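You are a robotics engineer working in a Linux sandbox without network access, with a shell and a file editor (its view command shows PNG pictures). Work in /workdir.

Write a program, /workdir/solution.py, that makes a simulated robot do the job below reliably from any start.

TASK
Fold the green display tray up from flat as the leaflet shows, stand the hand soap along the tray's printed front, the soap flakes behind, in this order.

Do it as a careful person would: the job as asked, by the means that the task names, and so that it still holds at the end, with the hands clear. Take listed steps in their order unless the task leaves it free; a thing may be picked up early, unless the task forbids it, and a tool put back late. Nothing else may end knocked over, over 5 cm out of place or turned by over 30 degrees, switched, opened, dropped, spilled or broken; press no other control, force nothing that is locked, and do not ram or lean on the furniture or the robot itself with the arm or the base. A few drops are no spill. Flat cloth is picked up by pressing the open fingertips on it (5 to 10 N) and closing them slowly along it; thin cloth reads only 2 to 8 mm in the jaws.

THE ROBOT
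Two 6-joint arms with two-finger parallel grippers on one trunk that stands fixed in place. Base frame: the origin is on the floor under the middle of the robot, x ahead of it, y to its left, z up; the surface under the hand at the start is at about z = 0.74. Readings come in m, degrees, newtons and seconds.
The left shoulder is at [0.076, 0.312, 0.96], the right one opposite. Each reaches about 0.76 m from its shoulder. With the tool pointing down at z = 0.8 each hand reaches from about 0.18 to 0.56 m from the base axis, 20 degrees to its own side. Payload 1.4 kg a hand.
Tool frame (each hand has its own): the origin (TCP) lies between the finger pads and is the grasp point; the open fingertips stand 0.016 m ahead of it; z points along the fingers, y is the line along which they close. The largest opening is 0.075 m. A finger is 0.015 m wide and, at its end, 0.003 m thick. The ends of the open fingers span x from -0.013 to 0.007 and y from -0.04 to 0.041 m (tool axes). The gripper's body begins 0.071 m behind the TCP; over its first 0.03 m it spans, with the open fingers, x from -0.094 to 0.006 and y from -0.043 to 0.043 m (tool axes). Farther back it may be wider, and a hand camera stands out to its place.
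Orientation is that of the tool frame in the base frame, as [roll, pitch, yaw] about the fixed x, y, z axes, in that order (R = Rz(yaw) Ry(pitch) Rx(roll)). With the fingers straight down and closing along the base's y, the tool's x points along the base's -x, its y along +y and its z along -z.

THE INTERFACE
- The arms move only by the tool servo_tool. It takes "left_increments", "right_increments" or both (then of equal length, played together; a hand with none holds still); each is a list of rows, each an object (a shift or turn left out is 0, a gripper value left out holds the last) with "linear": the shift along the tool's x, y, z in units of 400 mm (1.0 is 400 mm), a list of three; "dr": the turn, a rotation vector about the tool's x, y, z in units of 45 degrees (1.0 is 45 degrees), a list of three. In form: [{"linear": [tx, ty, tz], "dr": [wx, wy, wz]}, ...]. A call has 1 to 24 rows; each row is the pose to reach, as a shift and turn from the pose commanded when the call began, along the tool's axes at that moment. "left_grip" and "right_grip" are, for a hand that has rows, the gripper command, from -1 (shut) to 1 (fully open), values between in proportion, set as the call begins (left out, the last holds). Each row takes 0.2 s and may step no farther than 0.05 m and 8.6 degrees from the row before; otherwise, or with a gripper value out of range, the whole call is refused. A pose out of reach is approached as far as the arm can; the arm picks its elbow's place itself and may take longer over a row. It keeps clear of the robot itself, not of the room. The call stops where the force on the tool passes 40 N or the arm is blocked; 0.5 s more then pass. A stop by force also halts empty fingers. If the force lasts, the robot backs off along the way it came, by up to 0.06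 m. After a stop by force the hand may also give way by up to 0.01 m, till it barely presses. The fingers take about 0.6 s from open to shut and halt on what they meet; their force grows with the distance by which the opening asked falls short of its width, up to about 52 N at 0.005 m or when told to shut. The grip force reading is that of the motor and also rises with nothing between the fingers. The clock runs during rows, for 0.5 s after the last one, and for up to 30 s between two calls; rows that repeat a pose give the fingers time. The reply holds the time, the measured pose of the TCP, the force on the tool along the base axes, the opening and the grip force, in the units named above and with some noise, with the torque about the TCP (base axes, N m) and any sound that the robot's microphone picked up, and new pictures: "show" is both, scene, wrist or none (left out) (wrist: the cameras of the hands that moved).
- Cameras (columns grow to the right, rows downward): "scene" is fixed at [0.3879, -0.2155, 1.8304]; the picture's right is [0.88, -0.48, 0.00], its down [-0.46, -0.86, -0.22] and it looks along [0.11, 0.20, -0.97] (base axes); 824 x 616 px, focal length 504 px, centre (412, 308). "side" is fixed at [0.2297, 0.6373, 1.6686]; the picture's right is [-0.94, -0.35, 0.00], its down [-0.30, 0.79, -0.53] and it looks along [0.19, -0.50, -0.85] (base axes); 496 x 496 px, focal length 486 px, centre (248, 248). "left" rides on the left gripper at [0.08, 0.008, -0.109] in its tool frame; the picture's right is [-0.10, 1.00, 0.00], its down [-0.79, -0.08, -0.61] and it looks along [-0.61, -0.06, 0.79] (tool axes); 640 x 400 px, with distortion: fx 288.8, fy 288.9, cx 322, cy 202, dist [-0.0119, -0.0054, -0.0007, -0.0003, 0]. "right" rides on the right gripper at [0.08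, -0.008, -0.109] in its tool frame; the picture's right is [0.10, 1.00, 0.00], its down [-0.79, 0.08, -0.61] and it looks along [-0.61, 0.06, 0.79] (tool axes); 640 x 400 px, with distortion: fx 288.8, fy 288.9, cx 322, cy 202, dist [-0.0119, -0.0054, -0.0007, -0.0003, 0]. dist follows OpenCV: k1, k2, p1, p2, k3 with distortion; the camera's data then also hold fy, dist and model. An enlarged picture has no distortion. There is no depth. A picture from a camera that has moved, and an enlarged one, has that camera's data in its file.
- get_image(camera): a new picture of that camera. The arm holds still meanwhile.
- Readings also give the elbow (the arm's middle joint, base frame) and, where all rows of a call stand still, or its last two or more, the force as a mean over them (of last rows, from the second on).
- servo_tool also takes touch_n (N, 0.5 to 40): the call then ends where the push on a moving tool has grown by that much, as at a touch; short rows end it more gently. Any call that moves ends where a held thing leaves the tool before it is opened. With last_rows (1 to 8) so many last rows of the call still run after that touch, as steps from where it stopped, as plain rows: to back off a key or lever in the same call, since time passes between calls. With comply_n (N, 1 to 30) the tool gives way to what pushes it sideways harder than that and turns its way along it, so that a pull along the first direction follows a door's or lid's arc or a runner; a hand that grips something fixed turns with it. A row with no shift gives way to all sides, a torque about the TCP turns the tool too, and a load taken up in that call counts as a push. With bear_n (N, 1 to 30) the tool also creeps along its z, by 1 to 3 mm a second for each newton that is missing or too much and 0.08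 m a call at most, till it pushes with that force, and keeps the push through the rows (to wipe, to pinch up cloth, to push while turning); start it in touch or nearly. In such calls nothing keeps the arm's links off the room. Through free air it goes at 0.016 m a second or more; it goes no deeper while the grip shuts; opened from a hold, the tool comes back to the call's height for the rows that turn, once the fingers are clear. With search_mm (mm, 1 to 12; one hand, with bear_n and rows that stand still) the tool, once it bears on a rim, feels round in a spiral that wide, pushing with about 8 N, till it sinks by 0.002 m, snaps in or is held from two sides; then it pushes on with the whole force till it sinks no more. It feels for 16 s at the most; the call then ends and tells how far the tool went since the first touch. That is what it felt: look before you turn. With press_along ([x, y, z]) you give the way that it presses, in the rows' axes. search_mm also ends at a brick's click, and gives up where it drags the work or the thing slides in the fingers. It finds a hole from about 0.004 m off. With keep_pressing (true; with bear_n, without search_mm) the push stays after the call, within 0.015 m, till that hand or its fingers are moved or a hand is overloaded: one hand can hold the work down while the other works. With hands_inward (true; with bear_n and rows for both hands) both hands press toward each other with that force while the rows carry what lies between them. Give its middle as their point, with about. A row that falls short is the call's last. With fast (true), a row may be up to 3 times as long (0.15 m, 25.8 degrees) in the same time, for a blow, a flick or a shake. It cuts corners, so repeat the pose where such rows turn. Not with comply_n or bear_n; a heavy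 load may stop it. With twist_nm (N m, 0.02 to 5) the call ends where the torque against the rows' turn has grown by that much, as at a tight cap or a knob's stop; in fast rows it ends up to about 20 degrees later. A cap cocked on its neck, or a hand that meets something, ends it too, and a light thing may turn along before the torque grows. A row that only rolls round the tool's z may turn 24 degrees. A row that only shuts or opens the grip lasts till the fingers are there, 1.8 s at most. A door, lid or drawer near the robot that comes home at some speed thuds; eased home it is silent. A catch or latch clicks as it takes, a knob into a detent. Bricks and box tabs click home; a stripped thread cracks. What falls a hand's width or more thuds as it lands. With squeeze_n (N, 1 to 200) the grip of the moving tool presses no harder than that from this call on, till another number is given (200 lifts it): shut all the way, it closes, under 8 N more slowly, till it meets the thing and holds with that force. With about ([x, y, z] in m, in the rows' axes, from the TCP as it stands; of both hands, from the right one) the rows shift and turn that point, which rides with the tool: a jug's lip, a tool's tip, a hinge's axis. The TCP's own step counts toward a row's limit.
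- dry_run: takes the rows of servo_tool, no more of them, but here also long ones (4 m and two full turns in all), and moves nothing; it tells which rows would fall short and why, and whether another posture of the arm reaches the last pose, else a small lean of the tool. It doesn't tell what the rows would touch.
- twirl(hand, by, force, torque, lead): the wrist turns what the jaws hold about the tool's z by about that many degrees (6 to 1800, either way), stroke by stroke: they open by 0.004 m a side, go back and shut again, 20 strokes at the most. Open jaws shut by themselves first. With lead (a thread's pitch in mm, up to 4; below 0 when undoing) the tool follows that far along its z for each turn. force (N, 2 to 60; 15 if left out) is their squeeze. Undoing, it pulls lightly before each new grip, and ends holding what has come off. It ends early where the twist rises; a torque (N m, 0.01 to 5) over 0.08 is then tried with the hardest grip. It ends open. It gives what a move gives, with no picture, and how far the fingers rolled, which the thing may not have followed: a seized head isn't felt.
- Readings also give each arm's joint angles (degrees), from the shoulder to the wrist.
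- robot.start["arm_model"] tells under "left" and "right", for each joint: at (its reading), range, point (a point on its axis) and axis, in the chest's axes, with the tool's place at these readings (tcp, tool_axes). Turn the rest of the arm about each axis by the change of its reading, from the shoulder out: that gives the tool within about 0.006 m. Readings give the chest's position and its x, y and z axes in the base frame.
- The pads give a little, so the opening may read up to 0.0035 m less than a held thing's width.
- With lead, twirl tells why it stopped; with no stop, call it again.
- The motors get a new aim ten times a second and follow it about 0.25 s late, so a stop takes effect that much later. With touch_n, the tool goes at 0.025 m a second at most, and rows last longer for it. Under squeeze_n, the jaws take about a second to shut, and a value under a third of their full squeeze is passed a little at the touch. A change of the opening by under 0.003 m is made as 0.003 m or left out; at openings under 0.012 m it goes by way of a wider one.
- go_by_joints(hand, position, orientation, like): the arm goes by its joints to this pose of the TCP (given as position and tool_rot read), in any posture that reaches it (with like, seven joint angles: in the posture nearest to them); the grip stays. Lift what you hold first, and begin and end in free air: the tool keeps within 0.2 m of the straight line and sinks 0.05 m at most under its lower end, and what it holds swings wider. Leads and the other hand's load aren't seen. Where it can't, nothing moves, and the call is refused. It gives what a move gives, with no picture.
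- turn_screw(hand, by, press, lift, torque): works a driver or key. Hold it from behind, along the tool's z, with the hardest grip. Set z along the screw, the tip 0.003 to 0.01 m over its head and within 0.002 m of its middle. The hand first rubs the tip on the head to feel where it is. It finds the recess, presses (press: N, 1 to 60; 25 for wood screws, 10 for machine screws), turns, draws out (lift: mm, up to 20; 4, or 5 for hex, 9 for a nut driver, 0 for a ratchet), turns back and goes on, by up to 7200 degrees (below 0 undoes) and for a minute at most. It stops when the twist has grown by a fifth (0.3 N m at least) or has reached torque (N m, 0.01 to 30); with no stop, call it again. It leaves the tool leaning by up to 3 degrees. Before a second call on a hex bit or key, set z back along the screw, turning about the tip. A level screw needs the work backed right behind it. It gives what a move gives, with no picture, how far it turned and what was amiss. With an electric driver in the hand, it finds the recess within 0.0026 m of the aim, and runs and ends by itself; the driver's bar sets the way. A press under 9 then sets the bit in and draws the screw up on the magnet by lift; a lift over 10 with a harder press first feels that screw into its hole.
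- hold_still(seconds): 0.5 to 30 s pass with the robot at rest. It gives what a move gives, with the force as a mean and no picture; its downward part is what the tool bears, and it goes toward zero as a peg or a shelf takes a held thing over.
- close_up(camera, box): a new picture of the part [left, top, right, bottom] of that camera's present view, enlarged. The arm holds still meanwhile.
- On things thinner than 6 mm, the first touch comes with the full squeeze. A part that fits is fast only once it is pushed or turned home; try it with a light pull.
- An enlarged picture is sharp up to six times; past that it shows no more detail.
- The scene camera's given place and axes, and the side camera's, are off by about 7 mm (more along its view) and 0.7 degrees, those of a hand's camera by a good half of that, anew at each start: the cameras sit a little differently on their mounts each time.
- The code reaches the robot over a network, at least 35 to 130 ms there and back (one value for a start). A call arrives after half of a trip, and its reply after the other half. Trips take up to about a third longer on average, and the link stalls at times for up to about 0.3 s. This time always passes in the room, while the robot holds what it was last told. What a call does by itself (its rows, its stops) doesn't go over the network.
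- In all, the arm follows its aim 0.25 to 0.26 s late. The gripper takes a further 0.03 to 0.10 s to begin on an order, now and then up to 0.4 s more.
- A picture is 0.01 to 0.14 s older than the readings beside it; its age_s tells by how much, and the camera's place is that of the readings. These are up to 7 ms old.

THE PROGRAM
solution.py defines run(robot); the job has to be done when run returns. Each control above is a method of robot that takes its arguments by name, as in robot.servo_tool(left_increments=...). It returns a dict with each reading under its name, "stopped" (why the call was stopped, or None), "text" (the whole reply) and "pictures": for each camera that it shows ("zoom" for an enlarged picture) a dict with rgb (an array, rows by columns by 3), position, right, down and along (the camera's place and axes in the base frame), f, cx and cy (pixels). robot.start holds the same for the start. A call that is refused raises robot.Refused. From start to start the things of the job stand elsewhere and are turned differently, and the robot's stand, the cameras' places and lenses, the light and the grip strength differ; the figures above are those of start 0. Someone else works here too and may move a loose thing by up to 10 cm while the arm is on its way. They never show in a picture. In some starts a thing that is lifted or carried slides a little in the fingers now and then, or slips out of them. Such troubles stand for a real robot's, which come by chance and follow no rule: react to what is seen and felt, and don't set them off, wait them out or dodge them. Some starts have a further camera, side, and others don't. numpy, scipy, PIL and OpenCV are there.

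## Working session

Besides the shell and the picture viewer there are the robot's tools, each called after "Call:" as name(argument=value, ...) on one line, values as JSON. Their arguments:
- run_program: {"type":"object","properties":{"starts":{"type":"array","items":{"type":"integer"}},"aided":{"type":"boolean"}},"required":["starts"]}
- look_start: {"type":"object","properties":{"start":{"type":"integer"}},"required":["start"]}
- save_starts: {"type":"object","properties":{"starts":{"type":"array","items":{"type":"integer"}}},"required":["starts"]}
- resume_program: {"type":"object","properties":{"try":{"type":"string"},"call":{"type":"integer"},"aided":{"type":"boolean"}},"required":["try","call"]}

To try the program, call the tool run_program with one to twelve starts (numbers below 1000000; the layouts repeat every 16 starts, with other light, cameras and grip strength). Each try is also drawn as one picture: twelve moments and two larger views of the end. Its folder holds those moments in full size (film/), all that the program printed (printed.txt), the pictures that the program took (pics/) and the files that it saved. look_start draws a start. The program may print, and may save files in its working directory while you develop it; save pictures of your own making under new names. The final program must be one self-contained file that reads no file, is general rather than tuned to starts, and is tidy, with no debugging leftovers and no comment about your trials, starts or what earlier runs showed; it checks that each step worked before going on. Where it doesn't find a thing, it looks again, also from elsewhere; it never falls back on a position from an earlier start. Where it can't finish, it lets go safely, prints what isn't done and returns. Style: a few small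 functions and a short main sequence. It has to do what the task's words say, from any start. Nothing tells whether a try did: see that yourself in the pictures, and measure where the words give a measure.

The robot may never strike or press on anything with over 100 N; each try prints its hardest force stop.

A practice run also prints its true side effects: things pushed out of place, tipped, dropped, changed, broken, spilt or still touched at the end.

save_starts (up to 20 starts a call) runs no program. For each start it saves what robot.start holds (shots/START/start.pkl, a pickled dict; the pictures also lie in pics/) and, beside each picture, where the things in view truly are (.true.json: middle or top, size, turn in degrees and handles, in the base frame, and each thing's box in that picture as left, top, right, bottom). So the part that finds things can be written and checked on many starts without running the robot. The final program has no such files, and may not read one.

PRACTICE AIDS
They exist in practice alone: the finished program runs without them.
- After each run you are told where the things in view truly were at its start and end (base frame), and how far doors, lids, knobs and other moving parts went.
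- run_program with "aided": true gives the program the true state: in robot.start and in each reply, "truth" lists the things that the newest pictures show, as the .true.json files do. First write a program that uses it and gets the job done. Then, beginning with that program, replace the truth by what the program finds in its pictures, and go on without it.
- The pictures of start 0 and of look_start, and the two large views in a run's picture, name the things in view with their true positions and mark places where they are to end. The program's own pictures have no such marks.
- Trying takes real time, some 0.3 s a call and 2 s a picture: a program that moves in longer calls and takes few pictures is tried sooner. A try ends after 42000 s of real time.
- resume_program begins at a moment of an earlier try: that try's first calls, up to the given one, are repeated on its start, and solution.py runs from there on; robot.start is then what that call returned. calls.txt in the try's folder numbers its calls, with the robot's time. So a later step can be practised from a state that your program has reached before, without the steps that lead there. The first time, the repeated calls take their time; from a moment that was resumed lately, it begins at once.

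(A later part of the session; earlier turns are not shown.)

```bash
cd /workdir && cat src/d_arm.py src/e_tray.py
```

```text
# ---------------------------------------------------------------- the arms

DOWN = np.diag([-1.0, 1.0, -1.0])
OPEN, TIP = 0.075, 0.016
CLEAR = 0.19    # height of the tool over the table at which it passes over the boxes
JOINTS = [0, 1, 3, 4, 5, 6]
NEUTRAL, ASIDE = np.array([(0.0, 20, 82, 78, 90, 0), (-75, 20, 82, 78, 90, 0)])
STIFFNESS = np.radians([70, 70, 70, 10, 10, 10])    # N m for each degree that a joint trails its command
SLACK = np.array([0.3, 1.15, 0.75, 0.7, 0.8, 0.8])  # degrees by which friction holds a joint back


def hand_parts(width):
    """Convex parts of the hand, as points in the tool frame: the two fingers, the body, the camera and the wrist."""
    finger = np.array([(6, 0, 16), (6, 4, 16), (-9, 0, 16), (-9, 4, 16), (-22, 0, 0), (-22, 7, 0), (6, 27, -52),
                       (6, 0, -72), (6, 27, -72), (-60, 0, -45), (-94, 0, -58), (-94, 24, -72)]) / 1000
    blocks = [cuboid((-94, 12), (-45, 45), (-62, -105)), cuboid((55, 105), (-28, 28), (-95, -135)),
              cuboid((-85, 5), (-42, 42), (-105, -225))]
    return [(finger + width / 2 * Y) * (1, s, 1) for s in SIGNS] + [block / 1000 for block in blocks]


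class Arm:
    """One arm. Poses are true ones: `offset` holds what the joints' readings are off by, as last seen."""

    contact = TIP * Z   # where on the tool it pushes

    def __init__(self, robot, side):
        name = 'left' if side > 0 else 'right'
        self.robot, self.name, self.side = robot, name, side
        model = robot.start['arm_model'][name]
        chest = pose(np.array(robot.start['chest axes']).T, robot.start['chest position'])
        self.zero, self.limits = np.array(model['at'])[JOINTS], np.array(model['range'])[JOINTS]
        self.limits[2, 0] = 20  # the elbow is never straighter
        self.points = apply(chest, np.array(model['point'])[JOINTS])
        self.axes = np.array([unit(a) for a in np.array(model['axis'])[JOINTS] @ chest[:3, :3].T])
        U, _, Vt = np.linalg.svd(np.array(model['tool_axes']).T)
        self.tool = chest @ pose(U @ Vt, model['tcp'])
        self.offset, self.usual_offset, self.slack = np.zeros(6), np.zeros(6), np.array([SLACK, SLACK])
        self.read(robot.start)
        self.mount = inv(self.chain(self.reading)[0]) @ camera_pose(robot.start['pictures'][name])
        self.mount_error, self.tints = np.zeros(6), []
        self.load, self.clicks, self.slips = 0, 0, 0
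        self.forget_command()

    # kinematics

    def chain(self, q):
        """The tool's pose and the joints' points and axes at these joint angles."""
        T, points, axes = np.eye(4), [], []
        for point, axis, turn in zip(self.points, self.axes, q - self.zero):
            points.append(T[:3, :3] @ point + T[:3, 3])
            axes.append(T[:3, :3] @ axis)
            R = rot(axis, turn)
            T = T @ pose(R, point - R @ point)
        return T @ self.tool, np.array(points), np.array(axes)

    def solve(self, T, q, rounds=40, margin=1.0, lever=0.2):
        """Joint angles near q for a tool pose, and the distance by which they miss it (turns count by `lever`)."""
        low, high = self.limits[:, 0] + margin, self.limits[:, 1] - margin
        for _ in range(rounds):
            at, points, axes = self.chain(q)
            error = np.r_[T[:3, 3] - at[:3, 3], lever * cv2.Rodrigues(T[:3, :3] @ at[:3, :3].T)[0].ravel()]
            J = np.r_[np.cross(axes, at[:3, 3] - points).T, lever * axes.T]
            for _ in range(2):
                step = np.degrees(J.T @ np.linalg.solve(J @ J.T + 1e-4 * np.eye(6), error))
                J = J * ~((q <= low) & (step < 0) | (q >= high) & (step > 0))
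            if np.abs(step).max() < 0.005:
                break
            q = np.clip(q + step * min(1, 25 / np.abs(step).max()), low, high)
        return q, np.linalg.norm(error)

    def posture(self, T, **options):
        return self.solve(T, NEUTRAL, 80, margin=(3, 3, 13, 3, 3, 3), **options)

    def parts(self, q=None, width=None):
        """Convex parts of the hand, the wrist's motor, the forearm and the upper arm, where they are or would be."""
        T, points, axes = self.chain(self.q if q is None else q)
        motor = apply(pose(np.c_[axes[4], axes[3], np.cross(axes[4], axes[3])], points[4]),
                      cuboid((0, 0.055 * self.side), (-0.031, 0.031), (-0.031, 0.031)))
        links = [(points[k:k + 2, None] + cuboid(*[(-0.035, 0.035)] * 3)).reshape(-1, 3) for k in (2, 1)]
        return [apply(T, part) for part in hand_parts(width or self.width)] + [motor] + links

    @property
    def q(self):
        return self.reading + self.offset

    @property
    def T(self):
        return self.chain(self.q)[0]

    @property
    def target(self):
        return self.chain(self.aim + self.offset)[0]

    @property
    def wrist(self):
        return self.chain(self.q)[1][4]

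    @property
    def lag(self):
        return apply(self.T, TIP * Z) - apply(self.target, TIP * Z)

    # commands

    def read(self, reply):
        turn = Rotation.from_euler('xyz', reply[self.name + '_tool_rot'], degrees=True).as_matrix()
        angles = np.array(reply[self.name + '_joint angles'])[JOINTS]
        self.reading = self.solve(pose(turn, reply[self.name + '_position']), angles, margin=-3)[0]
        self.width = reply[self.name + '_grip_width']
        self.force = np.array(reply[self.name + '_contact_force'])
        self.reply = reply

    def forget_command(self):
        self.aim, self.commanded = self.reading, self.chain(self.reading)[0]
        self.heading, self.push = np.zeros(6), np.zeros(3)

    def get_in_step(self):
        """In free air, give the arm a known commanded pose, which the rows are relative to."""
        T = self.chain(self.reading)[0]
        self.read(self.robot.go_by_joints(
            hand=self.name, position=T[:3, 3].tolist(), like=np.insert(self.reading, 2, 0).tolist(),
            orientation=Rotation.from_matrix(T[:3, :3]).as_euler('xyz', degrees=True).tolist()))
        self.forget_command()
        self.commanded = T

    def push_again(self, reply):
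        """A stop of either arm slackens both: go on pushing as before."""
        T, push = self.target, self.push
        self.read(reply)
        self.forget_command()
        if push.any():
            self.glide((T, push))

    def command(self, q, push):
        """The pose to command so that the soft arm comes to joint angles q and pushes with this force."""
        aim = q - self.offset
        self.heading = np.clip(self.heading + (aim - self.aim) / 0.1, -1, 1)
        self.aim, self.push = aim, push
        T, points, axes = self.chain(aim)
        torque = np.cross(axes, apply(T, self.contact) - points) @ (push + self.load * Z)
        lead = aim + np.where(self.heading > 0, *self.slack) * self.heading + torque / STIFFNESS
        return self.chain(np.clip(lead, self.limits[:, 0] + 0.3, self.limits[:, 1] - 0.3))[0]

    def play(self, steps, hold=1, grip=None, **options):
        """Run through (joint angles, push) steps, and stay at the last for `hold` rows."""
        rows = [self.commanded]
        for T in [self.command(q, push) for q, push in steps]:
            n = int(np.ceil((apart(rows[-1], T) / (0.048, 8.3)).max() + 1e-9))
            rows += [blend(rows[-1], T, (k + 1) / n) for k in range(n)]
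        rows = rows[1:] + rows[-1:] * hold
        if grip is not None:
            options[self.name + '_grip'] = float(np.clip(2 * grip / OPEN - 1, -1, 1))
        for k in range(0, len(rows), 24):
            shifts = [inv(self.commanded) @ T for T in rows[k:k + 24]]
            options[self.name + '_increments'] = [
                {'linear': (D[:3, 3] / 0.4).tolist(), 'dr': (np.degrees(rotvec(D[:3, :3])) / 45).tolist()}
                for D in shifts]
            self.read(self.robot.servo_tool(**options))
            self.clicks += str(self.reply.get('heard')).count('click')
            if self.reply['stopped']:
                return self.stopped(steps, hold, options)
            if 'out of reach' in self.reply['text']:
                note('SHORT', self.name, [l[50:200] for l in self.reply['text'].split('\n') if 'out of reach' in l])
                self.get_in_step()
                raise Trouble(f'the {self.name} arm fell short of a pose')
            self.commanded = rows[k:k + 24][-1]

    def stopped(self, steps, hold, options):
        """Go on where a stop only tells that the card has moved in the jaws."""
        why = self.reply['stopped']
        note('STOP', why[:110])
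        self.forget_command()
        self.other.push_again(self.reply)
        if self.load or 'left the tool' not in why:
            raise Trouble(why)
        done = np.argmin([np.abs(q - self.q).sum() for q, _ in steps])
        self.play(steps[done:], hold, **options)

    def glide(self, *stops, push=None, pace=(0.02, 6), **options):
        """Move the tool in straight lines through poses, or (pose, push) pairs; with none, stay in place."""
        q, T0, push0, steps = self.aim + self.offset, self.target, self.push, []
        for stop in stops or [self.target]:
            T, push1 = stop if isinstance(stop, tuple) else (stop, push0 if push is None else push)
            push1 = np.zeros(3) + push1
            n = int(np.ceil(max((apart(T0, T) / pace).max(), np.linalg.norm(push1 - push0) / 4, 0.1) - 1e-6))
            for k in range(1, n + 1):
                q, miss = self.solve(blend(T0, T, k / n), q)
                if miss > 0.004:
                    raise Trouble(f'the {self.name} arm cannot reach that far')
                steps.append((q, push0 + (push1 - push0) * k / n))
            T0, push0 = T, push1
        self.play(steps, **options)

    def swing(self, *postures, **options):
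        """Move by the joints."""
        start, steps = self.aim + self.offset, []
        for q in postures:
            n = 1 + int(np.abs(q - start).max() / 7)
            steps += [(start + (q - start) * k / n, np.zeros(3)) for k in range(1, n + 1)]
            start = q
        self.play(steps, **options)

    def lifted(self, q, height):
        """Postures that take the tool straight up to a height, tilting it where it cannot keep its direction."""
        T = self.chain(q)[0]
        postures = [q]
        for z in np.linspace(T[2, 3], max(T[2, 3], TABLE + height), 5)[1:]:
            postures.append(self.solve(raised(T, z - T[2, 3]), postures[-1], lever=0.03, margin=3)[0])
        return postures

    def travel(self, q, height=CLEAR, **options):
        """Go up, over everything on the table and down to a posture."""
        up, down = self.lifted(self.aim + self.offset, height), self.lifted(q, height)[::-1]
        over = [self.lifted(up[-1] + (down[0] - up[-1]) * s, height)[-1] for s in (0.25, 0.5, 0.75)]
        self.swing(*up[1:], *over, *down, **options)

    def go(self, T, height=CLEAR, **options):
        self.travel(self.posture(T, lever=0.05)[0], height, **options)

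    def settle(self, T=None, within=0.001):
        """Take out what the tool, in free air, stands off its target by."""
        if T is not None:
            self.glide(T)
        for _ in range(3):
            lag = self.aim - self.reading
            self.slack += 0.6 * np.clip(lag, -0.6, 0.6) * [1 * (self.heading > 0.9), -1 * (self.heading < -0.9)]
            self.slack = np.clip(self.slack, 0.3 * SLACK, 1.8 * SLACK)
            if np.linalg.norm(self.lag) < within:
                break
            self.heading = np.where(np.abs(lag) > 0.2 * SLACK, np.sign(lag), self.heading)
            self.glide(hold=0)

    # its camera

    @property
    def eye(self):
        return nudged(self.mount, self.mount_error)

    def picture(self):
        picture, reading = Picture(self.robot.get_image(camera=self.name)['pictures'][self.name], self.tints), self.reading
        picture.stand, picture.width = lambda: self.chain(reading + self.offset)[0] @ self.eye, self.width
        return picture


# ---------------------------------------------------------------- the things

class Tray:
    """Where the tray was seen (x, y, yaw), its hinge angles, and the angles that the last work should have left."""

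    kind = 'tray'

    def __init__(self, place):
        self.place, self.angles = np.array(place, float), np.zeros(len(FLAPS))
        self.hoped, self.front, self.clicks, self.pressed = {}, None, {}, set()

    @property
    def T(self):
        return on_table(*self.place)

    def __getitem__(self, flap):
        return self.angles[FLAPS.index(flap)]

    def faces(self):
        return np.array([apply(P, corners) for P, corners in zip(self.T @ panel_poses(self.angles), CORNERS)])

    def corners(self):
        return self.faces().reshape(-1, 3)

    def outline(self, picture):
        """The rim points of the green faces that show against something else, and their pixel normals."""
        poses = inv(picture.T) @ self.T @ panel_poses(self.angles)
        facing = -np.sign((poses[:, :3, 2] * poses[:, :3, 3]).sum(1)) * CARD / 2
        flat = np.c_[RIM[:, :2], facing[RIM_PANEL], np.ones(len(RIM))]

        def seen(shift):
            return np.einsum('nij,nj->ni', poses[RIM_PANEL, :3], flat + np.c_[shift, np.zeros((len(RIM), 2))])

        def green(pixels):
            rays, hit = picture.rays(pixels), np.zeros(len(pixels), bool)
            for k, (P, corners) in enumerate(zip(poses, CORNERS)):
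                eye, local = inv(P)[:3, 3], rays @ P[:3, :3]
                depth = (facing[k] - eye[2]) / (local[:, 2] + 1e-12)
                at = eye[:2] + depth[:, None] * local[:, :2]
                holes = [inside(slot, at) for slot in SLOTS] if k == 0 else [False]
                hit |= inside(corners[:, :2], at) & (depth > 0) & ~np.any(holes, 0)
            return hit

        out = 1e-4 * RIM[:, 2:]
        pixels = picture.project(seen(0 * out))
        normals = (picture.project(seen(out[:, ::-1] * (1, -1))) - pixels)[:, ::-1] * (1, -1)
        normals /= np.linalg.norm(normals, axis=1, keepdims=True) + 1e-12
        normals *= np.sign(((picture.project(seen(out)) - pixels) * normals).sum(1))[:, None]
        keep = ((seen(0 * out)[:, 2] > 0.03) & ~green(pixels + normals) & ~green(pixels + 3 * normals)
                & green(pixels - 3 * normals))
        return lambda: np.einsum('nij,nj->ni', (self.T @ panel_poses(self.angles))[RIM_PANEL[keep], :3],
                                 flat[keep]), normals[keep]


SIZES = {'soap': np.array([0.062, 0.052, 0.080]), 'flakes': np.array([0.094, 0.056, 0.125])}
COUNTS = {'soap': 3, 'flakes': 2}


class Box:
    """A box's size as it stands or lies, and the pose of its middle, which rides with its holder (a hand or the tray)."""

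    def __init__(self, kind, T):
        self.kind, self.size = kind, SIZES[kind]
        self.holder, self.base, self.shift = None, T, np.zeros(6)

    @property
    def fallen(self):
        return self.size[2] < self.size[0]

    @property
    def local(self):
        return nudged(self.base, self.shift)

    @property
    def T(self):
        return self.holder.T @ self.local if self.holder else self.local

    def give_to(self, holder, T=None):
        T = self.T if T is None else T
        self.holder, self.base, self.shift = holder, inv(holder.T) @ T if holder else T, np.zeros(6)

    def corners(self):
        return apply(self.T, cuboid(*[(-0.5, 0.5)] * 3) * self.size)

    def faces(self):
        return self.corners()[[(0, 1, 3, 2), (4, 5, 7, 6), (0, 1, 5, 4), (2, 3, 7, 6), (0, 2, 6, 4), (1, 3, 7, 5)],]

    def outline(self, picture):
        hull = cv2.convexHull(picture.pixels(self.corners()).astype(np.float32), returnPoints=False).ravel()
        return chain_outline(picture, self.corners, np.c_[hull, np.roll(hull, -1)], 14)


def resting(size, x, y, yaw):
    return raised(on_table(x, y, yaw), size[2] / 2)


class Fingers:
    """The outline of a hand's fingers, which shows where its camera truly sits."""

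    kind = 'fingers'
    PROFILE = np.array([(5, 22.8, -46), (5, 15.5, -28.7), (5, 8.3, -11.4), (5, 5.9, 2.1), (5, 3.5, 15.7),
                        (5, 0.6, 15.7), (-7.5, 0.9, 16), (-21.1, 0.9, 0), (-33.8, 0.9, -20)]) / 1000

    def __init__(self, arm):
        self.arm = arm

    def outline(self, picture):
        corners = np.vstack([(self.PROFILE + picture.width / 2 * Y) * (1, s, 1) for s in SIGNS])
        n = len(self.PROFILE)
        path = [(k + 1, k) for k in range(n - 1)] + [(n + k, n + k + 1) for k in range(n - 1)]

        def placed():
            return apply(picture.T @ inv(self.arm.eye), corners)

        finger = np.median(sample(picture.light, picture.pixels(placed()[[1, n + 1]] * 0.6 + placed()[[8, n + 8]] * 0.4)))
        picture.levels[self.kind], picture.masks[self.kind] = -picture.light, picture.light < 1.4 * finger + 0.08
        return chain_outline(picture, placed, path, 6)
```

```bash
cd /workdir && cat src/f_look.py
```

```text
# ---------------------------------------------------------------- looking

CELL = 0.005
GRID = np.stack(np.broadcast_arrays(np.arange(0.1, 0.85, CELL)[:, None], np.arange(-0.7, 0.7, CELL), TABLE), -1)
WOBBLE = np.repeat([0.15, 0.7], 3)   # degrees by which the joints' offsets change from posture to posture


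class World:
    """The two arms, by their sides, and all that has been seen of the things on the table."""

    def __init__(self, robot):
        self.robot, self.arms = robot, {side: Arm(robot, side) for side in SIGNS}
        for side, arm in self.arms.items():
            arm.other = self.arms[-side]
        self.tray, self.boxes = Tray((0.42, 0, 0)), []
        self.scene_nudge, self.scene_tints = np.zeros(6), []
        self.room, self.edge, self.looks = None, None, 0

    def things_but(self, box):
        return [self.tray] + [other for other in self.boxes if other is not box]

    def arms_in_turn(self):
        """The arms in the order in which they can leave the work: first the one that reaches across."""
        return sorted(self.arms.values(), key=lambda arm: arm.side * arm.T[1, 3])


def cells(points):
    """Rows and columns of the grid under these points."""
    index = np.round((points - GRID[0, 0])[..., :2] / CELL).astype(int)
    return tuple(np.clip(index, 0, np.array(GRID.shape[:2]) - 1).T)


def smooth(image, radius):
    disc = cv2.getStructuringElement(cv2.MORPH_ELLIPSE, (2 * round(radius / CELL) + 1,) * 2).astype(np.float32)
    return cv2.filter2D(image.astype(np.float32), -1, disc / disc.sum())


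def depth_in(mask):
    """How far each cell lies inside a region of the grid."""
    return cv2.distanceTransform(np.pad(mask.astype(np.uint8), 1), cv2.DIST_L2, 5)[1:-1, 1:-1] * CELL


def aim_camera(arm, point, facing, tilt, distance):
    """Put the hand's camera at a distance from a point, toward an azimuth on the arm's side and tilted from above."""
    toward = rot(Z, facing * arm.side) @ X
    R = rot(np.cross(Z, toward), tilt - 18) @ np.c_[toward, np.cross(toward, Z), -Z]
    eye = point + distance * (sind(tilt) * toward + cosd(tilt) * Z)
    T = pose(R, eye - R @ arm.eye[:3, 3])
    T[:3, 3] = np.clip(T[:3, 3], (0.25, -0.6, TABLE + CLEAR), (0.52, 0.6, 2))
    arm.go(T, grip=OPEN, squeeze_n=200)


def snap(arm):
    return arm.picture().without(arm.parts()[:3] + arm.other.parts())


def scene_picture(world):
    picture = Picture(world.robot.get_image(camera='scene')['pictures']['scene'], world.scene_tints)
    picture.nudge = world.scene_nudge
    return picture.without(world.arms[1].parts() + world.arms[-1].parts())


def standing_parts(world):
    return [face for face in world.tray.faces() if face[:, 2].max() > TABLE + 0.02]


def edge_on_parts(tray, picture):
    """The standing panels that show a near camera little but their cut edges."""
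    parts = []
    for P, face in zip(tray.T @ panel_poses(tray.angles), tray.faces()):
        if face[:, 2].max() > TABLE + 0.02 and abs(apply(inv(P), picture.T[:3, 3])[2]) < 0.03:
            parts.append(np.r_[face + 0.005 * P[:3, 2], face - 0.005 * P[:3, 2]])
    return parts


def sighting(world, picture, thing):
    """A thing and a picture in which whatever may cover its outline counts as hidden."""
    def nearer(part):
        return np.linalg.norm(part.mean(0) - picture.T[:3, 3]) < np.linalg.norm((thing.T - picture.T)[:3, 3])

    parts = [box.corners() for box in world.boxes if box is not thing
             and (thing.kind in ('tray', box.kind) or nearer(box.corners()))]
    if thing.kind != 'tray':
        parts += filter(nearer, standing_parts(world))
    return picture.without(parts), thing


def sightings_of(world, pictures, *things):
    """All pairs of pictures and things, but for the pale boxes in pictures that are too bright."""
    return [sighting(world, picture, thing) for picture in pictures for thing in things
            if thing.kind == 'tray' or not picture.dazzled]


def overview(world):
    """Pictures of the whole table, from the fixed camera and from the hands, each time from other places."""
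    world.looks += 1
    for arm in world.arms_in_turn():
        arm.offset[:] = arm.usual_offset
        arm.travel(ASIDE, 0.21, grip=OPEN, squeeze_n=200)
    pictures = [scene_picture(world)]
    for arm in world.arms.values():
        for x, y, facing, tilt in ((0.38, 0.55, 105, 12), (0.45, 0.42, 170, 25), (0.45, 0.25, 110, 25)):
            aim_camera(arm, np.array([x, y * arm.side, TABLE]), facing + 15 * (world.looks % 3 - 1), tilt, 0.43)
            pictures.append(snap(arm))
    return pictures


# the tray

def search_tray(world, pictures):
    """Look for the tray all over the middle of the table."""
    tray, guesses = world.tray, []
    for y, turn in itertools.product((0, 0.15, -0.15), (0, 60, -60)):
        guess = copy.deepcopy(tray)
        guess.place[:] = 0.42, y, tray.place[2] + turn
        guesses.append((search(guess, pictures, Unknowns((guess.place, (0.05, 0.05, 25)))), guess.place))
    place = max(guesses, key=lambda guess: guess[0])[1]
    tray.place[:] = *place[:2], tray.place[2] + wrap(place[2] - tray.place[2], 180)


def calibrate(world, scene):
    """Find from several views of the blank and of the fingers what the cameras' and joints' readings are off by."""
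    tray, views = world.tray, []
    for arm in world.arms.values():
        own = []
        for y, *view in ((0.05, 60, 35, 0.38), (0.08, 100, 22, 0.33), (0.03, 140, 40, 0.4), (0, 100, 45, 0.42)):
            aim_camera(arm, tray.T[:3, 3] + y * arm.side * Y, *view)
            own.append(arm.picture())
        arm.mount_error[:], arm.offset[:] = 0, 0
        fit([(picture, Fingers(arm)) for picture in own], Unknowns((arm.mount_error, np.repeat([0.004, 0.4], 3))),
            (30, 20, 10, 5, 3))
        own = [picture.without(apply(picture.T @ inv(arm.eye), part) for part in hand_parts(OPEN)[:3]) for picture in own]
        unknowns = Unknowns((arm.offset, (1, 0.5, 0.6, 2, 2, 2)))
        search(tray, own, unknowns)
        fit(sightings_of(world, own, tray), unknowns, (20, 10, 5))
        views += own
    unknowns = Unknowns((tray.place, (0.02, 0.02, 2)), (scene.nudge, np.repeat([0.007, 0.7], 3)),
                        *[(arm.offset, (1, 0.5, 0.5, 2, 2, 2)) for arm in world.arms.values()],
                        *[(picture.nudge, np.repeat([0.001, 0.2], 3)) for picture in views])
    share = fit(sightings_of(world, views + [scene], tray), unknowns, (8, 4, 3))
    note('calibrated', round(share, 2), *[arm.offset.round(1) for arm in world.arms.values()])
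    if share < 0.75:
        unknowns.set(0 * unknowns.x)
        raise Trouble('the views of the blank do not agree')
    for arm in world.arms.values():
        arm.usual_offset = arm.offset.copy()
    return views


def track_tray(world, pictures):
    """Find how the last work has left the tray; tells whether it is seen well."""
    tray, guesses = world.tray, []
    change = np.array([tray.hoped.get(flap, angle) for flap, angle in zip(FLAPS, tray.angles)]) - tray.angles
    doubt = np.array([6 + abs(turn) / 5 if flap in tray.hoped else 0 for flap, turn in zip(FLAPS, change)])
    pictures = [sighting(world, picture, tray)[0] for picture in pictures]
    for share in (1, 0.5, 0) if tray.hoped else (1,):
        guess = copy.deepcopy(tray)
        guess.angles += change * share
        if guesses:
            guess.place[:] = max(guesses, key=lambda guess: guess[0])[1].place
        search(guess, pictures, Unknowns((guess.place, (0.02, 0.02, 6)), (guess.angles, doubt)))
        unknowns = Unknowns((guess.place, (0.005, 0.005, 2)), (guess.angles, 2 + doubt / 2),
                            *[(picture.nudge, np.repeat([0.001, 0.2], 3)) for picture in pictures])
        score = fit([(picture, guess) for picture in pictures], unknowns, (8, 5, 3)) + 0.02 * share
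        guesses.append((score - 0.3 * (guess.angles.max() > 170), guess))
        for picture in pictures:
            picture.nudge[:] = 0
    score, guess = max(guesses, key=lambda guess: guess[0])
    note('  tracked', np.round([g[0] for g in guesses], 2)) if score < 0.9 else 0
    if score > 0.7:
        tray.place, tray.angles, tray.hoped = guess.place, guess.angles, {}
        for end, crease in itertools.product(SIGNS, ('top', 'inner')):
            if tray.clicks.get(end) and tray['outer', end] > 80:    # green on green shows too little of these
                tray.angles[FLAPS.index((crease, end))] = 90
    return score > 0.7


def printed_share(tray, side, picture):
    """How much of a wall's outer face is not green, or NaN where the picture does not show that face."""
    wall = tray.T @ panel_poses(tray.angles)[1 + FLAPS.index(('wall', side))]
    if -unit(apply(inv(wall), picture.T[:3, 3]) - side * HALF_WIDTH * X)[2] < 0.2:
        return np.nan
    points = cuboid(side * (HALF_WIDTH + np.arange(0.009, 0.044, 0.001)), np.arange(-0.09, 0.09, 0.001), [-CARD / 2])
    green = picture.shows('tray', apply(wall, points))
    return 1 - np.nanmean(green) if np.isfinite(green).mean() > 0.7 else np.nan


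def find_front(world):
    """Look at both long walls from outside: the printed one is the front."""
    world.looks += 1
    printed = {side: [] for side in SIGNS}
    for arm, side in itertools.product(world.arms.values(), SIGNS):
        outward = wrap(world.tray.place[2] + 90 - 90 * side) * arm.side
        if 0 < outward < 180:
            aim_camera(arm, world.tray.T[:3, 3], np.clip(outward, 75, 140) + 8 * (world.looks % 3 - 1), 50, 0.36)
            printed[side].append(printed_share(world.tray, side, peek(world, [arm], world.tray)))
    shares = {side: np.nanmax(printed[side] + [0]) for side in SIGNS}
    front = max(shares, key=shares.get)
    note('  print', {k: np.round(v, 3) for k, v in printed.items()})
    if shares[front] > 0.02 + 2 * shares[-front]:
        world.tray.front = front


# the boxes and the table

def seen_share(kind, points, pictures):
    shown = np.array([picture.shows(kind, at) for picture in pictures for at in points])
    return np.nansum(shown, 0), np.isfinite(shown).sum(0)


def find_boxes(world, pictures):
    """Add the boxes that are missing: where their colour shows from all sides and their outline fits."""
    pictures = [picture for picture in pictures if not picture.dazzled]
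    for kind, count in COUNTS.items():
        known = [box.corners() for box in world.boxes] + standing_parts(world)
        shown, seen = seen_share(kind, [GRID + SIZES[kind][2] * h * Z for h in (0.15, 0.6, 1)],
                                 [picture.without(known) for picture in pictures])
        likely, found = smooth(shown, 0.02) / (smooth(seen, 0.02) + 0.5), []
        while sum(box.kind == kind for box in world.boxes) < count and likely.max() > 0.6:
            spot = GRID.reshape(-1, 3)[likely.argmax()]
            likely[np.linalg.norm(GRID - spot, axis=-1) < SIZES[kind][1] - 0.004] = 0
            found.append(Box(kind, resting(SIZES[kind], *spot[:2], 0)))
            world.boxes.append(found[-1])
        for box in found:
            fit_box(world, box, pictures)
        for box in found:
            if fit_box(world, box, pictures) < 0.75 and fit_box(world, box, close_views(world, box) or pictures, True) < 0.7:
                world.boxes.remove(box)


def close_views(world, box):
    arm, pictures = world.arms[1 if box.T[1, 3] > 0 else -1], []
    arm.other.travel(ASIDE)
    for facing in (175, 105):
        aim_camera(arm, box.T[:3, 3], facing, 25, 0.38)
        pictures.append(snap(arm))
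    return [picture for picture in pictures if not picture.dazzled]


def fit_box(world, box, pictures, widely=False):
    """Try a box in all turns near where it seems to be, `widely` also lying; tells what share of its outline fits."""
    sightings, (x, y), guesses = sightings_of(world, pictures, box), box.T[:2, 3], []
    for axes, turn in itertools.product(([0, 1, 2], [2, 0, 1], [2, 1, 0])[:3 if widely else 1], range(0, 180, 30)):
        box.size = SIZES[box.kind][axes]
        box.give_to(None, resting(box.size, x, y, turn))
        if widely:
            search(box, [picture for picture, _ in sightings], Unknowns((box.shift, sliding(0.02, 15))))
        share = fit(sightings, Unknowns((box.shift, sliding(0.008, 15))), (10, 6, 4))
        guesses.append((share - 0.08 * box.fallen, box.size, box.T))
    note('  lying', np.reshape([g[0] for g in guesses], (3, 6)).max(1).round(2)) if widely else 0
    share, box.size, T = max(guesses, key=lambda guess: guess[0])
    note('  box', box.kind, T[:2, 3], '%.2f' % share, widely)
    box.give_to(None, T)
    if box.fallen and sum(lighter_ahead(box, picture) for picture, _ in sightings) < 0:
        box.give_to(None, T @ pose(rot(Z, 180)))
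    return share


def lighter_ahead(box, picture):
    """How much lighter a fallen box is at the end that its x points to; a dark band runs along its foot."""
    _, side, top = np.sign(apply(inv(box.T), picture.T[:3, 3])) / 2
    across = np.linspace(-0.3, 0.3, 7)
    points = np.r_[cuboid([0.41], across, [top]), cuboid([0.41], [side], across)] * box.size
    light = np.where(picture.blocked, np.nan, picture.light)
    ahead, behind = (sample(light, picture.pixels(apply(box.T, points * (end, 1, 1))), np.nan) for end in SIGNS)
    note('  band', np.nansum(ahead - behind).round(2))
    return np.nansum(ahead - behind)


def sliding(distance, degrees):
    return distance, distance, 0, 0, 0, degrees


def still_there(world, box, pictures):
    core = apply(box.T, cuboid(*[np.linspace(-0.3, 0.3, 4)] * 3) * box.size)
    shown, seen = seen_share(box.kind, [core], [picture for picture, _ in sightings_of(world, pictures, box)])
    note('  there', box.kind, box.T[:2, 3], shown.sum(), seen.sum()) if shown.sum() < 0.8 * seen.sum() else 0
    return shown.sum() >= 0.6 * seen.sum() - 5


def map_table(world, pictures):
    """Find how far each spot is from the table's edges and from the leaflet, and where its near edge runs."""
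    pictures = [picture.without(box.corners() for box in world.boxes) for picture in pictures]
    (plain, seen), (green, _) = (seen_share(kind, [GRID], pictures) for kind in ('table', 'tray'))
    for box in world.boxes:
        under = gaps(GRID, box) < 0.01
        plain[under] = seen[under] = 1
    plain = smooth(plain + green, 0.015) > 0.75 * smooth(seen, 0.015)
    outlines = cv2.findContours(plain.astype(np.uint8), cv2.RETR_EXTERNAL, cv2.CHAIN_APPROX_NONE)[0]
    table = cv2.fillPoly(np.zeros(plain.shape, np.uint8), [max(outlines, key=cv2.contourArea)], 1)
    world.room = depth_in(table)
    world.edge = GRID[np.argmax(table[:, np.abs(GRID[0, :, 1]) < 0.4].mean(1) > 0.7), 0, 0]


# keeping up

def explore(world):
    """Find the blank, the boxes and the table, and learn the robot's own errors."""
    pictures = overview(world)
    search_tray(world, pictures)
    fit([(pictures[0], world.tray)], Unknowns((world.tray.place, (0.01, 0.01, 3))), (10, 6, 3))
    pictures += calibrate(world, pictures[0])
    world.boxes = []
    find_boxes(world, pictures)
    map_table(world, pictures)


def survey(world):
    """With both hands clear, look the tray and the boxes over; what is not where it was is looked for everywhere."""
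    for _ in range(3):
        for arm in world.arms_in_turn():
            arm.offset[:] = arm.usual_offset
            aim_camera(arm, world.tray.T[:3, 3] + 0.07 * arm.side * Y, 100, 42, 0.42)
        pictures = [snap(arm) for arm in world.arms.values()]
        if track_tray(world, pictures):
            break
        search_tray(world, overview(world))
        world.tray.hoped = dict(zip(FLAPS, world.tray.angles)) | world.tray.hoped
    else:
        raise Trouble('the tray cannot be made out')
    pictures.append(scene_picture(world))
    world.boxes = [box for box in world.boxes if still_there(world, box, pictures)]
    for _ in range(3):
        if len(world.boxes) < sum(COUNTS.values()):
            find_boxes(world, pictures + overview(world))


def peek(world, arms, *things):
    """Check from near by that things are where they were, and take up the small errors that show."""
    pictures, pairs = [], []
    for arm in arms:
        arm.offset[:] = arm.usual_offset
        picture = snap(arm)
        pictures.append(picture.without(edge_on_parts(world.tray, picture)))
        pairs.append((arm.offset, WOBBLE))
    for thing in things:
        if thing is world.tray:
            pairs += [(thing.place, (0.003, 0.003, 1)), (thing.angles, 2)]
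        else:
            pairs += [(thing.shift, (0.004, 0.002, 0.004, 2, 6, 2) if thing.holder in arms else sliding(0.008, 8))]
    unknowns, sightings = Unknowns(*pairs), sightings_of(world, pictures, *things)
    if sightings and fit(sightings, unknowns, (32, 16, 8, 5)) < 0.6:
        unknowns.set(0 * unknowns.x)
        world.boxes = [box for box in world.boxes if box not in things or box.holder in arms]
        raise Trouble(f'the {things[0].kind} is not where it was')
    return pictures[0]
```

```bash
cd /workdir && cat src/g_boxes.py
```

```text
# ---------------------------------------------------------------- moving boxes

SQUEEZE, GRIP_DEPTH = 18, 0.023
WEIGHTS = {'soap': 1.2, 'flakes': 2.2}
TRUNK = 0.15    # no part of a hand may come nearer to the robot than this x


def astride(hinge, way, x, z, lean=0.0, finger=0.0, pitch=0.0):
    """The tool closing across a hinge (x outward), leaning inward and pitched toward its camera.

    The point between the fingertips that is `finger` outward of their middle comes to lie at x and z.
    """
    R = rot(Y, -lean) @ rot(X, -way * pitch) @ np.c_[way * Y, way * X, -Z]
    return hinge @ pose(R, (x, 0, z) - R @ (0, way * finger, TIP))


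def can_reach(arm, poses, things=(), width=OPEN):
    """Whether the arm reaches all these poses clear of the trunk, of the table and of these things."""
    for T in poses:
        q, miss = arm.posture(T)
        if miss > 0.001:
            return False
        fingers, hand = arm.parts(q, width)[:2], arm.parts(q)[2:6]
        if (np.vstack(hand)[:, [0, 2]] < (TRUNK, TABLE + 0.02)).any():
            return False
        if things and (clearance(fingers, things) < 0.003 or clearance(hand, things) < 0.012):
            return False
    return True


class Grasp:
    """A way to take a box from above. One that leans across the jaws tilts the box as they shut."""

    def __init__(self, box, turn, pitch, lean):
        self.box, self.turn, self.pitch, self.lean = box, turn, pitch, lean
        self.width = box.size[1] if turn % 180 else box.size[0]
        self.cost = abs(pitch) + 6 * abs(lean) + 25 * (self.width > box.size[1])
        self.hold = astride(pose(rot(Z, turn)), 1, 0, box.size[2] / 2 - GRIP_DEPTH, 0, 0, pitch)

    def at(self, back=0.0):
        x, z = self.lean / 8000 - back * sind(self.lean), back * cosd(self.lean) - abs(self.lean) / 10000
        frame = self.box.T @ pose(rot(Z, self.turn))
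        return astride(frame, 1, x, self.box.size[2] / 2 - GRIP_DEPTH + z, self.lean, 0, self.pitch)


def grasps(world, box):
    """The arms and grasps that can take a box where it stands, the nearer arm and the most upright grasps first."""
    choices = itertools.product((90, -90, 0, 180), (0, 15, 30, 45, 55, 65, -15, -30), (0, 8, -8))
    choices = sorted((Grasp(box, *choice) for choice in choices), key=lambda grasp: grasp.cost)
    for side in sorted(SIGNS, key=lambda side: -side * box.T[1, 3]):
        arm = world.arms[side]
        for grasp in choices:
            if grasp.width < OPEN - 0.01 and can_reach(arm, [grasp.at(), grasp.at(0.05)], world.things_but(box)):
                yield arm, grasp


def rise_needed(parts, things, margin=0.02):
    """By how much some parts have to be lifted to be well clear of the table and of these things."""
    rise = TABLE + 0.024 - np.vstack(parts)[:, 2].min()
    while (gap := clearance([part + rise * Z for part in parts], things)) < margin:
        rise += max(margin - gap, 0.005)
    return rise


def hover(world, box, goal):
    """A box's pose above a goal, clear of what stands round it."""
    corners = apply(goal @ inv(box.T), box.corners())
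    return raised(goal, rise_needed([corners], world.things_but(box)))


def can_put(world, arm, grasp, goal):
    poses = [T @ grasp.hold for T in (goal, hover(world, grasp.box, goal))]
    return can_reach(arm, poses, world.things_but(grasp.box), grasp.width + 0.014)


def take(world, arm, grasp):
    box = grasp.box
    arm.other.travel(ASIDE)
    arm.go(grasp.at(0.055), grip=OPEN)
    peek(world, [arm], box)
    arm.settle(grasp.at(0.035))
    arm.glide(grasp.at(), pace=(0.008, 6))
    if arm.lag @ arm.T[:3, 2] < -0.012:
        raise Trouble('the fingers did not get round a box')
    arm.glide(hold=5, grip=0, squeeze_n=SQUEEZE)
    note('  grip', grasp.turn, grasp.pitch, grasp.lean, arm.width)
    if abs(arm.width - grasp.width) > 0.005:
        raise Trouble('a box was not gripped squarely')
    box.give_to(arm, arm.T @ inv(grasp.hold))
    arm.load = WEIGHTS[box.kind]


def lowest_way(world, arm, box, postures):
    """The tool's least safe height at each posture, and the mean height from which the held box could then fall."""
    held, heights, falls = apply(box.local, cuboid(*[(-0.5, 0, 0.5)] * 3) * box.size), [], []
    for q in postures:
        tool, parts = arm.chain(q)[0], arm.parts(q)[:6]
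        corners = apply(tool, held)
        rise = rise_needed(parts + [corners], world.things_but(box), 0.03)
        astray = world.room[cells(corners.mean(0))] < 0.03 or np.vstack(parts)[:, 0].min() < TRUNK
        heights.append(tool[2, 3] - TABLE + rise)
        falls.append(corners[:, 2].min() + max(rise, 0) - (0 if astray else TABLE))
    return [max(heights[max(k - 1, 0):k + 2]) for k in range(len(heights))], np.mean(falls)


def carry(world, arm, box, goal):
    """Take the held box to above a goal, rather round the things on the way than over them."""
    T = hover(world, box, goal) @ inv(box.local)
    start, end, ways = arm.aim + arm.offset, arm.posture(T, lever=0.05)[0], []
    middle, across = (start + end) / 2, rot(Z, np.degrees(np.arctan2(*(T - arm.T)[1::-1, 3]))) @ Y
    for detour in (0, 0.04, -0.04, 0.08, -0.08, 0.13, -0.13):
        bend = arm.solve(pose(p=detour * across) @ arm.chain(middle)[0], middle)[0] - middle
        postures = [np.clip(start + (end - start) * s + bend * (4 * s * (1 - s)) ** 0.7, *arm.limits.T)
                    for s in np.linspace(0, 1, 19)]
        if min(q[2] for q in postures) > min(start[2], end[2], 55) - 1:     # a stretched arm sags
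            heights, fall = lowest_way(world, arm, box, postures)
            ways.append((fall + abs(detour) / 20, postures, heights))
    _, postures, heights = min(ways, key=lambda way: way[0])
    arm.swing(*arm.lifted(start, heights[0])[1:], *[arm.lifted(q, h)[-1] for q, h in zip(postures, heights)], end)


def steer(arm, box, goal, **options):
    """Move the held box to a pose."""
    if arm.width < box.size[1] - 0.008:
        raise Trouble('a box slipped from the fingers')
    arm.glide(goal @ inv(box.local), **options)


def release(arm, box, holder):
    box.give_to(holder)
    arm.load, T = 0, arm.target
    arm.glide(hold=2, grip=min(arm.width + 0.016, OPEN), squeeze_n=200)
    arm.swing(*arm.lifted(arm.aim + arm.offset, T[2, 3] - TABLE + 0.055)[1:])


def set_down(world, arm, box, goal):
    """Stand the held box on the table."""
    carry(world, arm, box, goal)
    with contextlib.suppress(Trouble):
        peek(world, [arm], box)
    steer(arm, box, raised(goal, -0.002), pace=(0.005, 4))
    release(arm, box, None)
    box.give_to(None, goal)


def free_spots(world, arm, box, free=None):
    """Poses on the open table for a box, with its long side toward the arm, the handiest first.

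    With `free`, each cell's distance from the work, they lie near the box; without it, near the tray.
    """
    near = box.T[:3, 3]
    if free is None:
        free, near = gaps(GRID, world.tray) - 0.05, (0.45, 0.25 * arm.side, TABLE)
    radius = np.linalg.norm(box.size[:2]) / 2
    outward = GRID[..., :2] - arm.points[0, :2]
    reach = np.linalg.norm(outward, axis=-1)
    space = np.min([gaps(GRID, other) for other in world.things_but(box)], 0)
    spare = np.minimum.reduce([world.room - 0.012, free, space - (0.06 if box.fallen else 0.03)]) - radius
    cost = (np.linalg.norm(GRID - near, axis=-1) / 3 + 3 * np.maximum(np.abs(reach - 0.37) - 0.08, 0)
            - 2 * np.minimum(spare, 0.02) + 10 * (spare < 0))
    for _ in range(6):
        k = np.unravel_index(cost.argmin(), cost.shape)
        if spare[k] >= 0:
            yield resting(box.size, *GRID[k][:2], np.degrees(np.arctan2(*outward[k][::-1])))
        cost[np.linalg.norm(GRID - GRID[k], axis=-1) < 0.04] += 1


def relocate(world, box, choices, turns, free=None, then=()):
    """Take a box by one of some grasps to a free spot, turned in one of some ways; tells whether there was a way to.

    `then` holds grasps that it has to allow where it comes to rest.
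    """
    for arm, grasp in itertools.islice(choices, 12):
        for spot, turn in itertools.product(free_spots(world, arm, box, free), turns):
            if all(can_put(world, arm, each, spot @ turn) for each in (grasp, *then)):
                note('  aside', box.kind, box.T[:2, 3], spot[:2, 3])
                take(world, arm, grasp)
                set_down(world, arm, box, spot @ turn)
                return True
    return False


def move_aside(world, box, free=None):
    """Put a box where it is out of the way and easy to take again, or to stand up."""
    turns, then = ((180, 140, -140, 105, -105), [Grasp(box, -90, 45, 0)]) if box.fallen else ((0, 180), [])
    return relocate(world, box, grasps(world, box), [pose(rot(Z, turn)) for turn in turns], free, then)


def stand_up(world, box):
    """Take a fallen box aslant from its top end and stand it on its foot, where it is to be found anew."""
    aslant = ((arm, grasp) for arm, grasp in grasps(world, box) if grasp.hold[0, 2] < -0.6)
    turns = [pose(rot(Z, turn) @ rot(Y, -90), (box.size[0] - box.size[2]) / 2 * Z) for turn in (70, -70, 0)]
    if relocate(world, box, aslant, turns):
        world.boxes.remove(box)
    return box not in world.boxes


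def turn_box(world, box):
    """Draw one end of a far box that stands broadside round with a finger's pad; tells whether there was a way to."""
    arm, others = world.arms[1 if box.T[1, 3] > 0 else -1], world.things_but(box)
    along, across = apply(inv(box.T), arm.points[0])[:2]
    foot = pose(rot(Z, np.copysign(90, -across)), -box.size[2] / 2 * Z)     # x away from the arm, y along the box

    def at(way, x, y):
        hinge = box.T @ foot @ pose(rot(Z, 90 + 28 * way), (x, way * (y - box.size[0] / 2), 0))
        return astride(hinge, 1, 0, 0.05, 0, -way * OPEN / 2, 55)

    def turned(way):
        return apply(box.T @ foot @ pose(rot(Z, -45 * way), way * 0.09 * Y) @ inv(box.T @ foot), box.corners())

    def merit(way):
        return np.minimum(world.room[cells(turned(way))], 0.03).mean() - 0.08 * way * along * np.sign(across)

    for way in sorted(SIGNS, key=merit, reverse=True):
        start, end = at(way, -0.015, -0.02), at(way, -0.05, 0.13)
        if clearance([turned(way)], others) > 0.01 and can_reach(arm, [raised(start, 0.09), start, end], others):
            arm.other.travel(ASIDE)
            arm.go(raised(start, 0.09), grip=OPEN)
            peek(world, [arm], box)
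            arm.settle(at(way, -0.015, -0.02), 0.002)
            arm.glide(at(way, -0.015, 0.008), at(way, -0.05, 0.13), at(way, -0.07, 0.115), pace=(0.006, 6))
            world.boxes.remove(box)
            return True
    return False


# ---------------------------------------------------------------- filling the tray

# Each berth, in millimetres toward the front and along the tray: where the box passes its neighbours' tops,
# where it passes the walls' tops, and where it is pushed to.
SHELF = {'soap': [((26, -61), (26, -61), (36, -71)), ((26, 4), (26, -2), (36, -8)), ((26, 67), (26, 59), (36, 65))],
         'flakes': [((-32, 45), (-24, 45), (-28, 55)), ((-32, -53), (-24, -45), (-28, -50))]}


def berth(tray, kind, k, stage=-1):
    """Where a box belongs: the soap along the front, the flakes behind."""
    x, y = np.array(SHELF[kind][k][stage]) / 1000
    return tray.T @ pose(rot(Z, 90), (x * tray.front, y, CARD + SIZES[kind][2] / 2))


def in_berth(world, kind, k):
    """The box that stands in a berth, if there is one."""
    goal = berth(world.tray, kind, k)
    for box in world.boxes:
        askew = box.fallen or abs(wrap(yaw_of(box.T) - yaw_of(goal), 180)) > 10
        if box.kind == kind and apart(box.T, goal)[0] < 0.015 and not askew:
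            return box


def stand_in_tray(world, kind, k):
    """Put the nearest free box of a kind into a berth; one that cannot go there in one move is brought nearer."""
    tray, placed = world.tray, [in_berth(world, kind, j) for j in range(COUNTS[kind])]
    if berth(tray, kind, k)[0, 3] < world.edge + 0.015 or np.abs(tray.place - end_place(world))[:2].max() > 0.06:
        return pull_by_wall(world, end_place(world))
    if any(stand_up(world, box) or move_aside(world, box) for box in world.boxes if box.fallen):
        return
    boxes = [box for box in world.boxes if box.kind == kind and box not in placed and not box.fallen]
    for box in sorted(boxes, key=lambda box: apart(box.T, tray.T)[0]):
        for (arm, grasp), turn in itertools.product(itertools.islice(grasps(world, box), 12), (0, 180)):
            if can_put(world, arm, grasp, berth(tray, kind, k, 1) @ pose(rot(Z, turn))):
                take(world, arm, grasp)
                return lower_in(world, arm, box, lambda stage: berth(tray, kind, k, stage) @ pose(rot(Z, turn)))
        if move_aside(world, box):
            return
    if not any(turn_box(world, box) for box in boxes):
        raise Trouble(f'no more {kind} can be found and taken')


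def lower_in(world, arm, box, goal):
    """While the other hand watches, lower the held box well clear of its neighbours and the walls; then push it up to them."""
    def lower(stage, height):
        steer(arm, box, raised(goal(stage), height), pace=(0.006, 4))
        note('  lag', (arm.lag * 1000).round(1))
        if arm.lag[2] > 0.008:
            raise Trouble('a box caught on the way into the tray')
        arm.settle(within=0.002)

    carry(world, arm, box, goal(0))
    aim_camera(arm.other, raised(world.tray.T, 0.06)[:3, 3] - 0.04 * arm.side * Y, 95, 52, 0.45)
    peek(world, [arm, arm.other], world.tray, box)
    steer(arm, box, hover(world, box, goal(0)))
    lower(0, WALL + 0.009)
    lower(1, WALL + 0.007)
    peek(world, [arm, arm.other], world.tray, box)
    lower(1, WALL + 0.005)
    lower(1, 0.005)
    steer(arm, box, raised(goal(2), 0.003), pace=(0.003, 4))
    steer(arm, box, raised(goal(2), -0.003), pace=(0.003, 4))
    release(arm, box, world.tray)
    box.give_to(world.tray, blend(goal(2), goal(1), 0.2))
```

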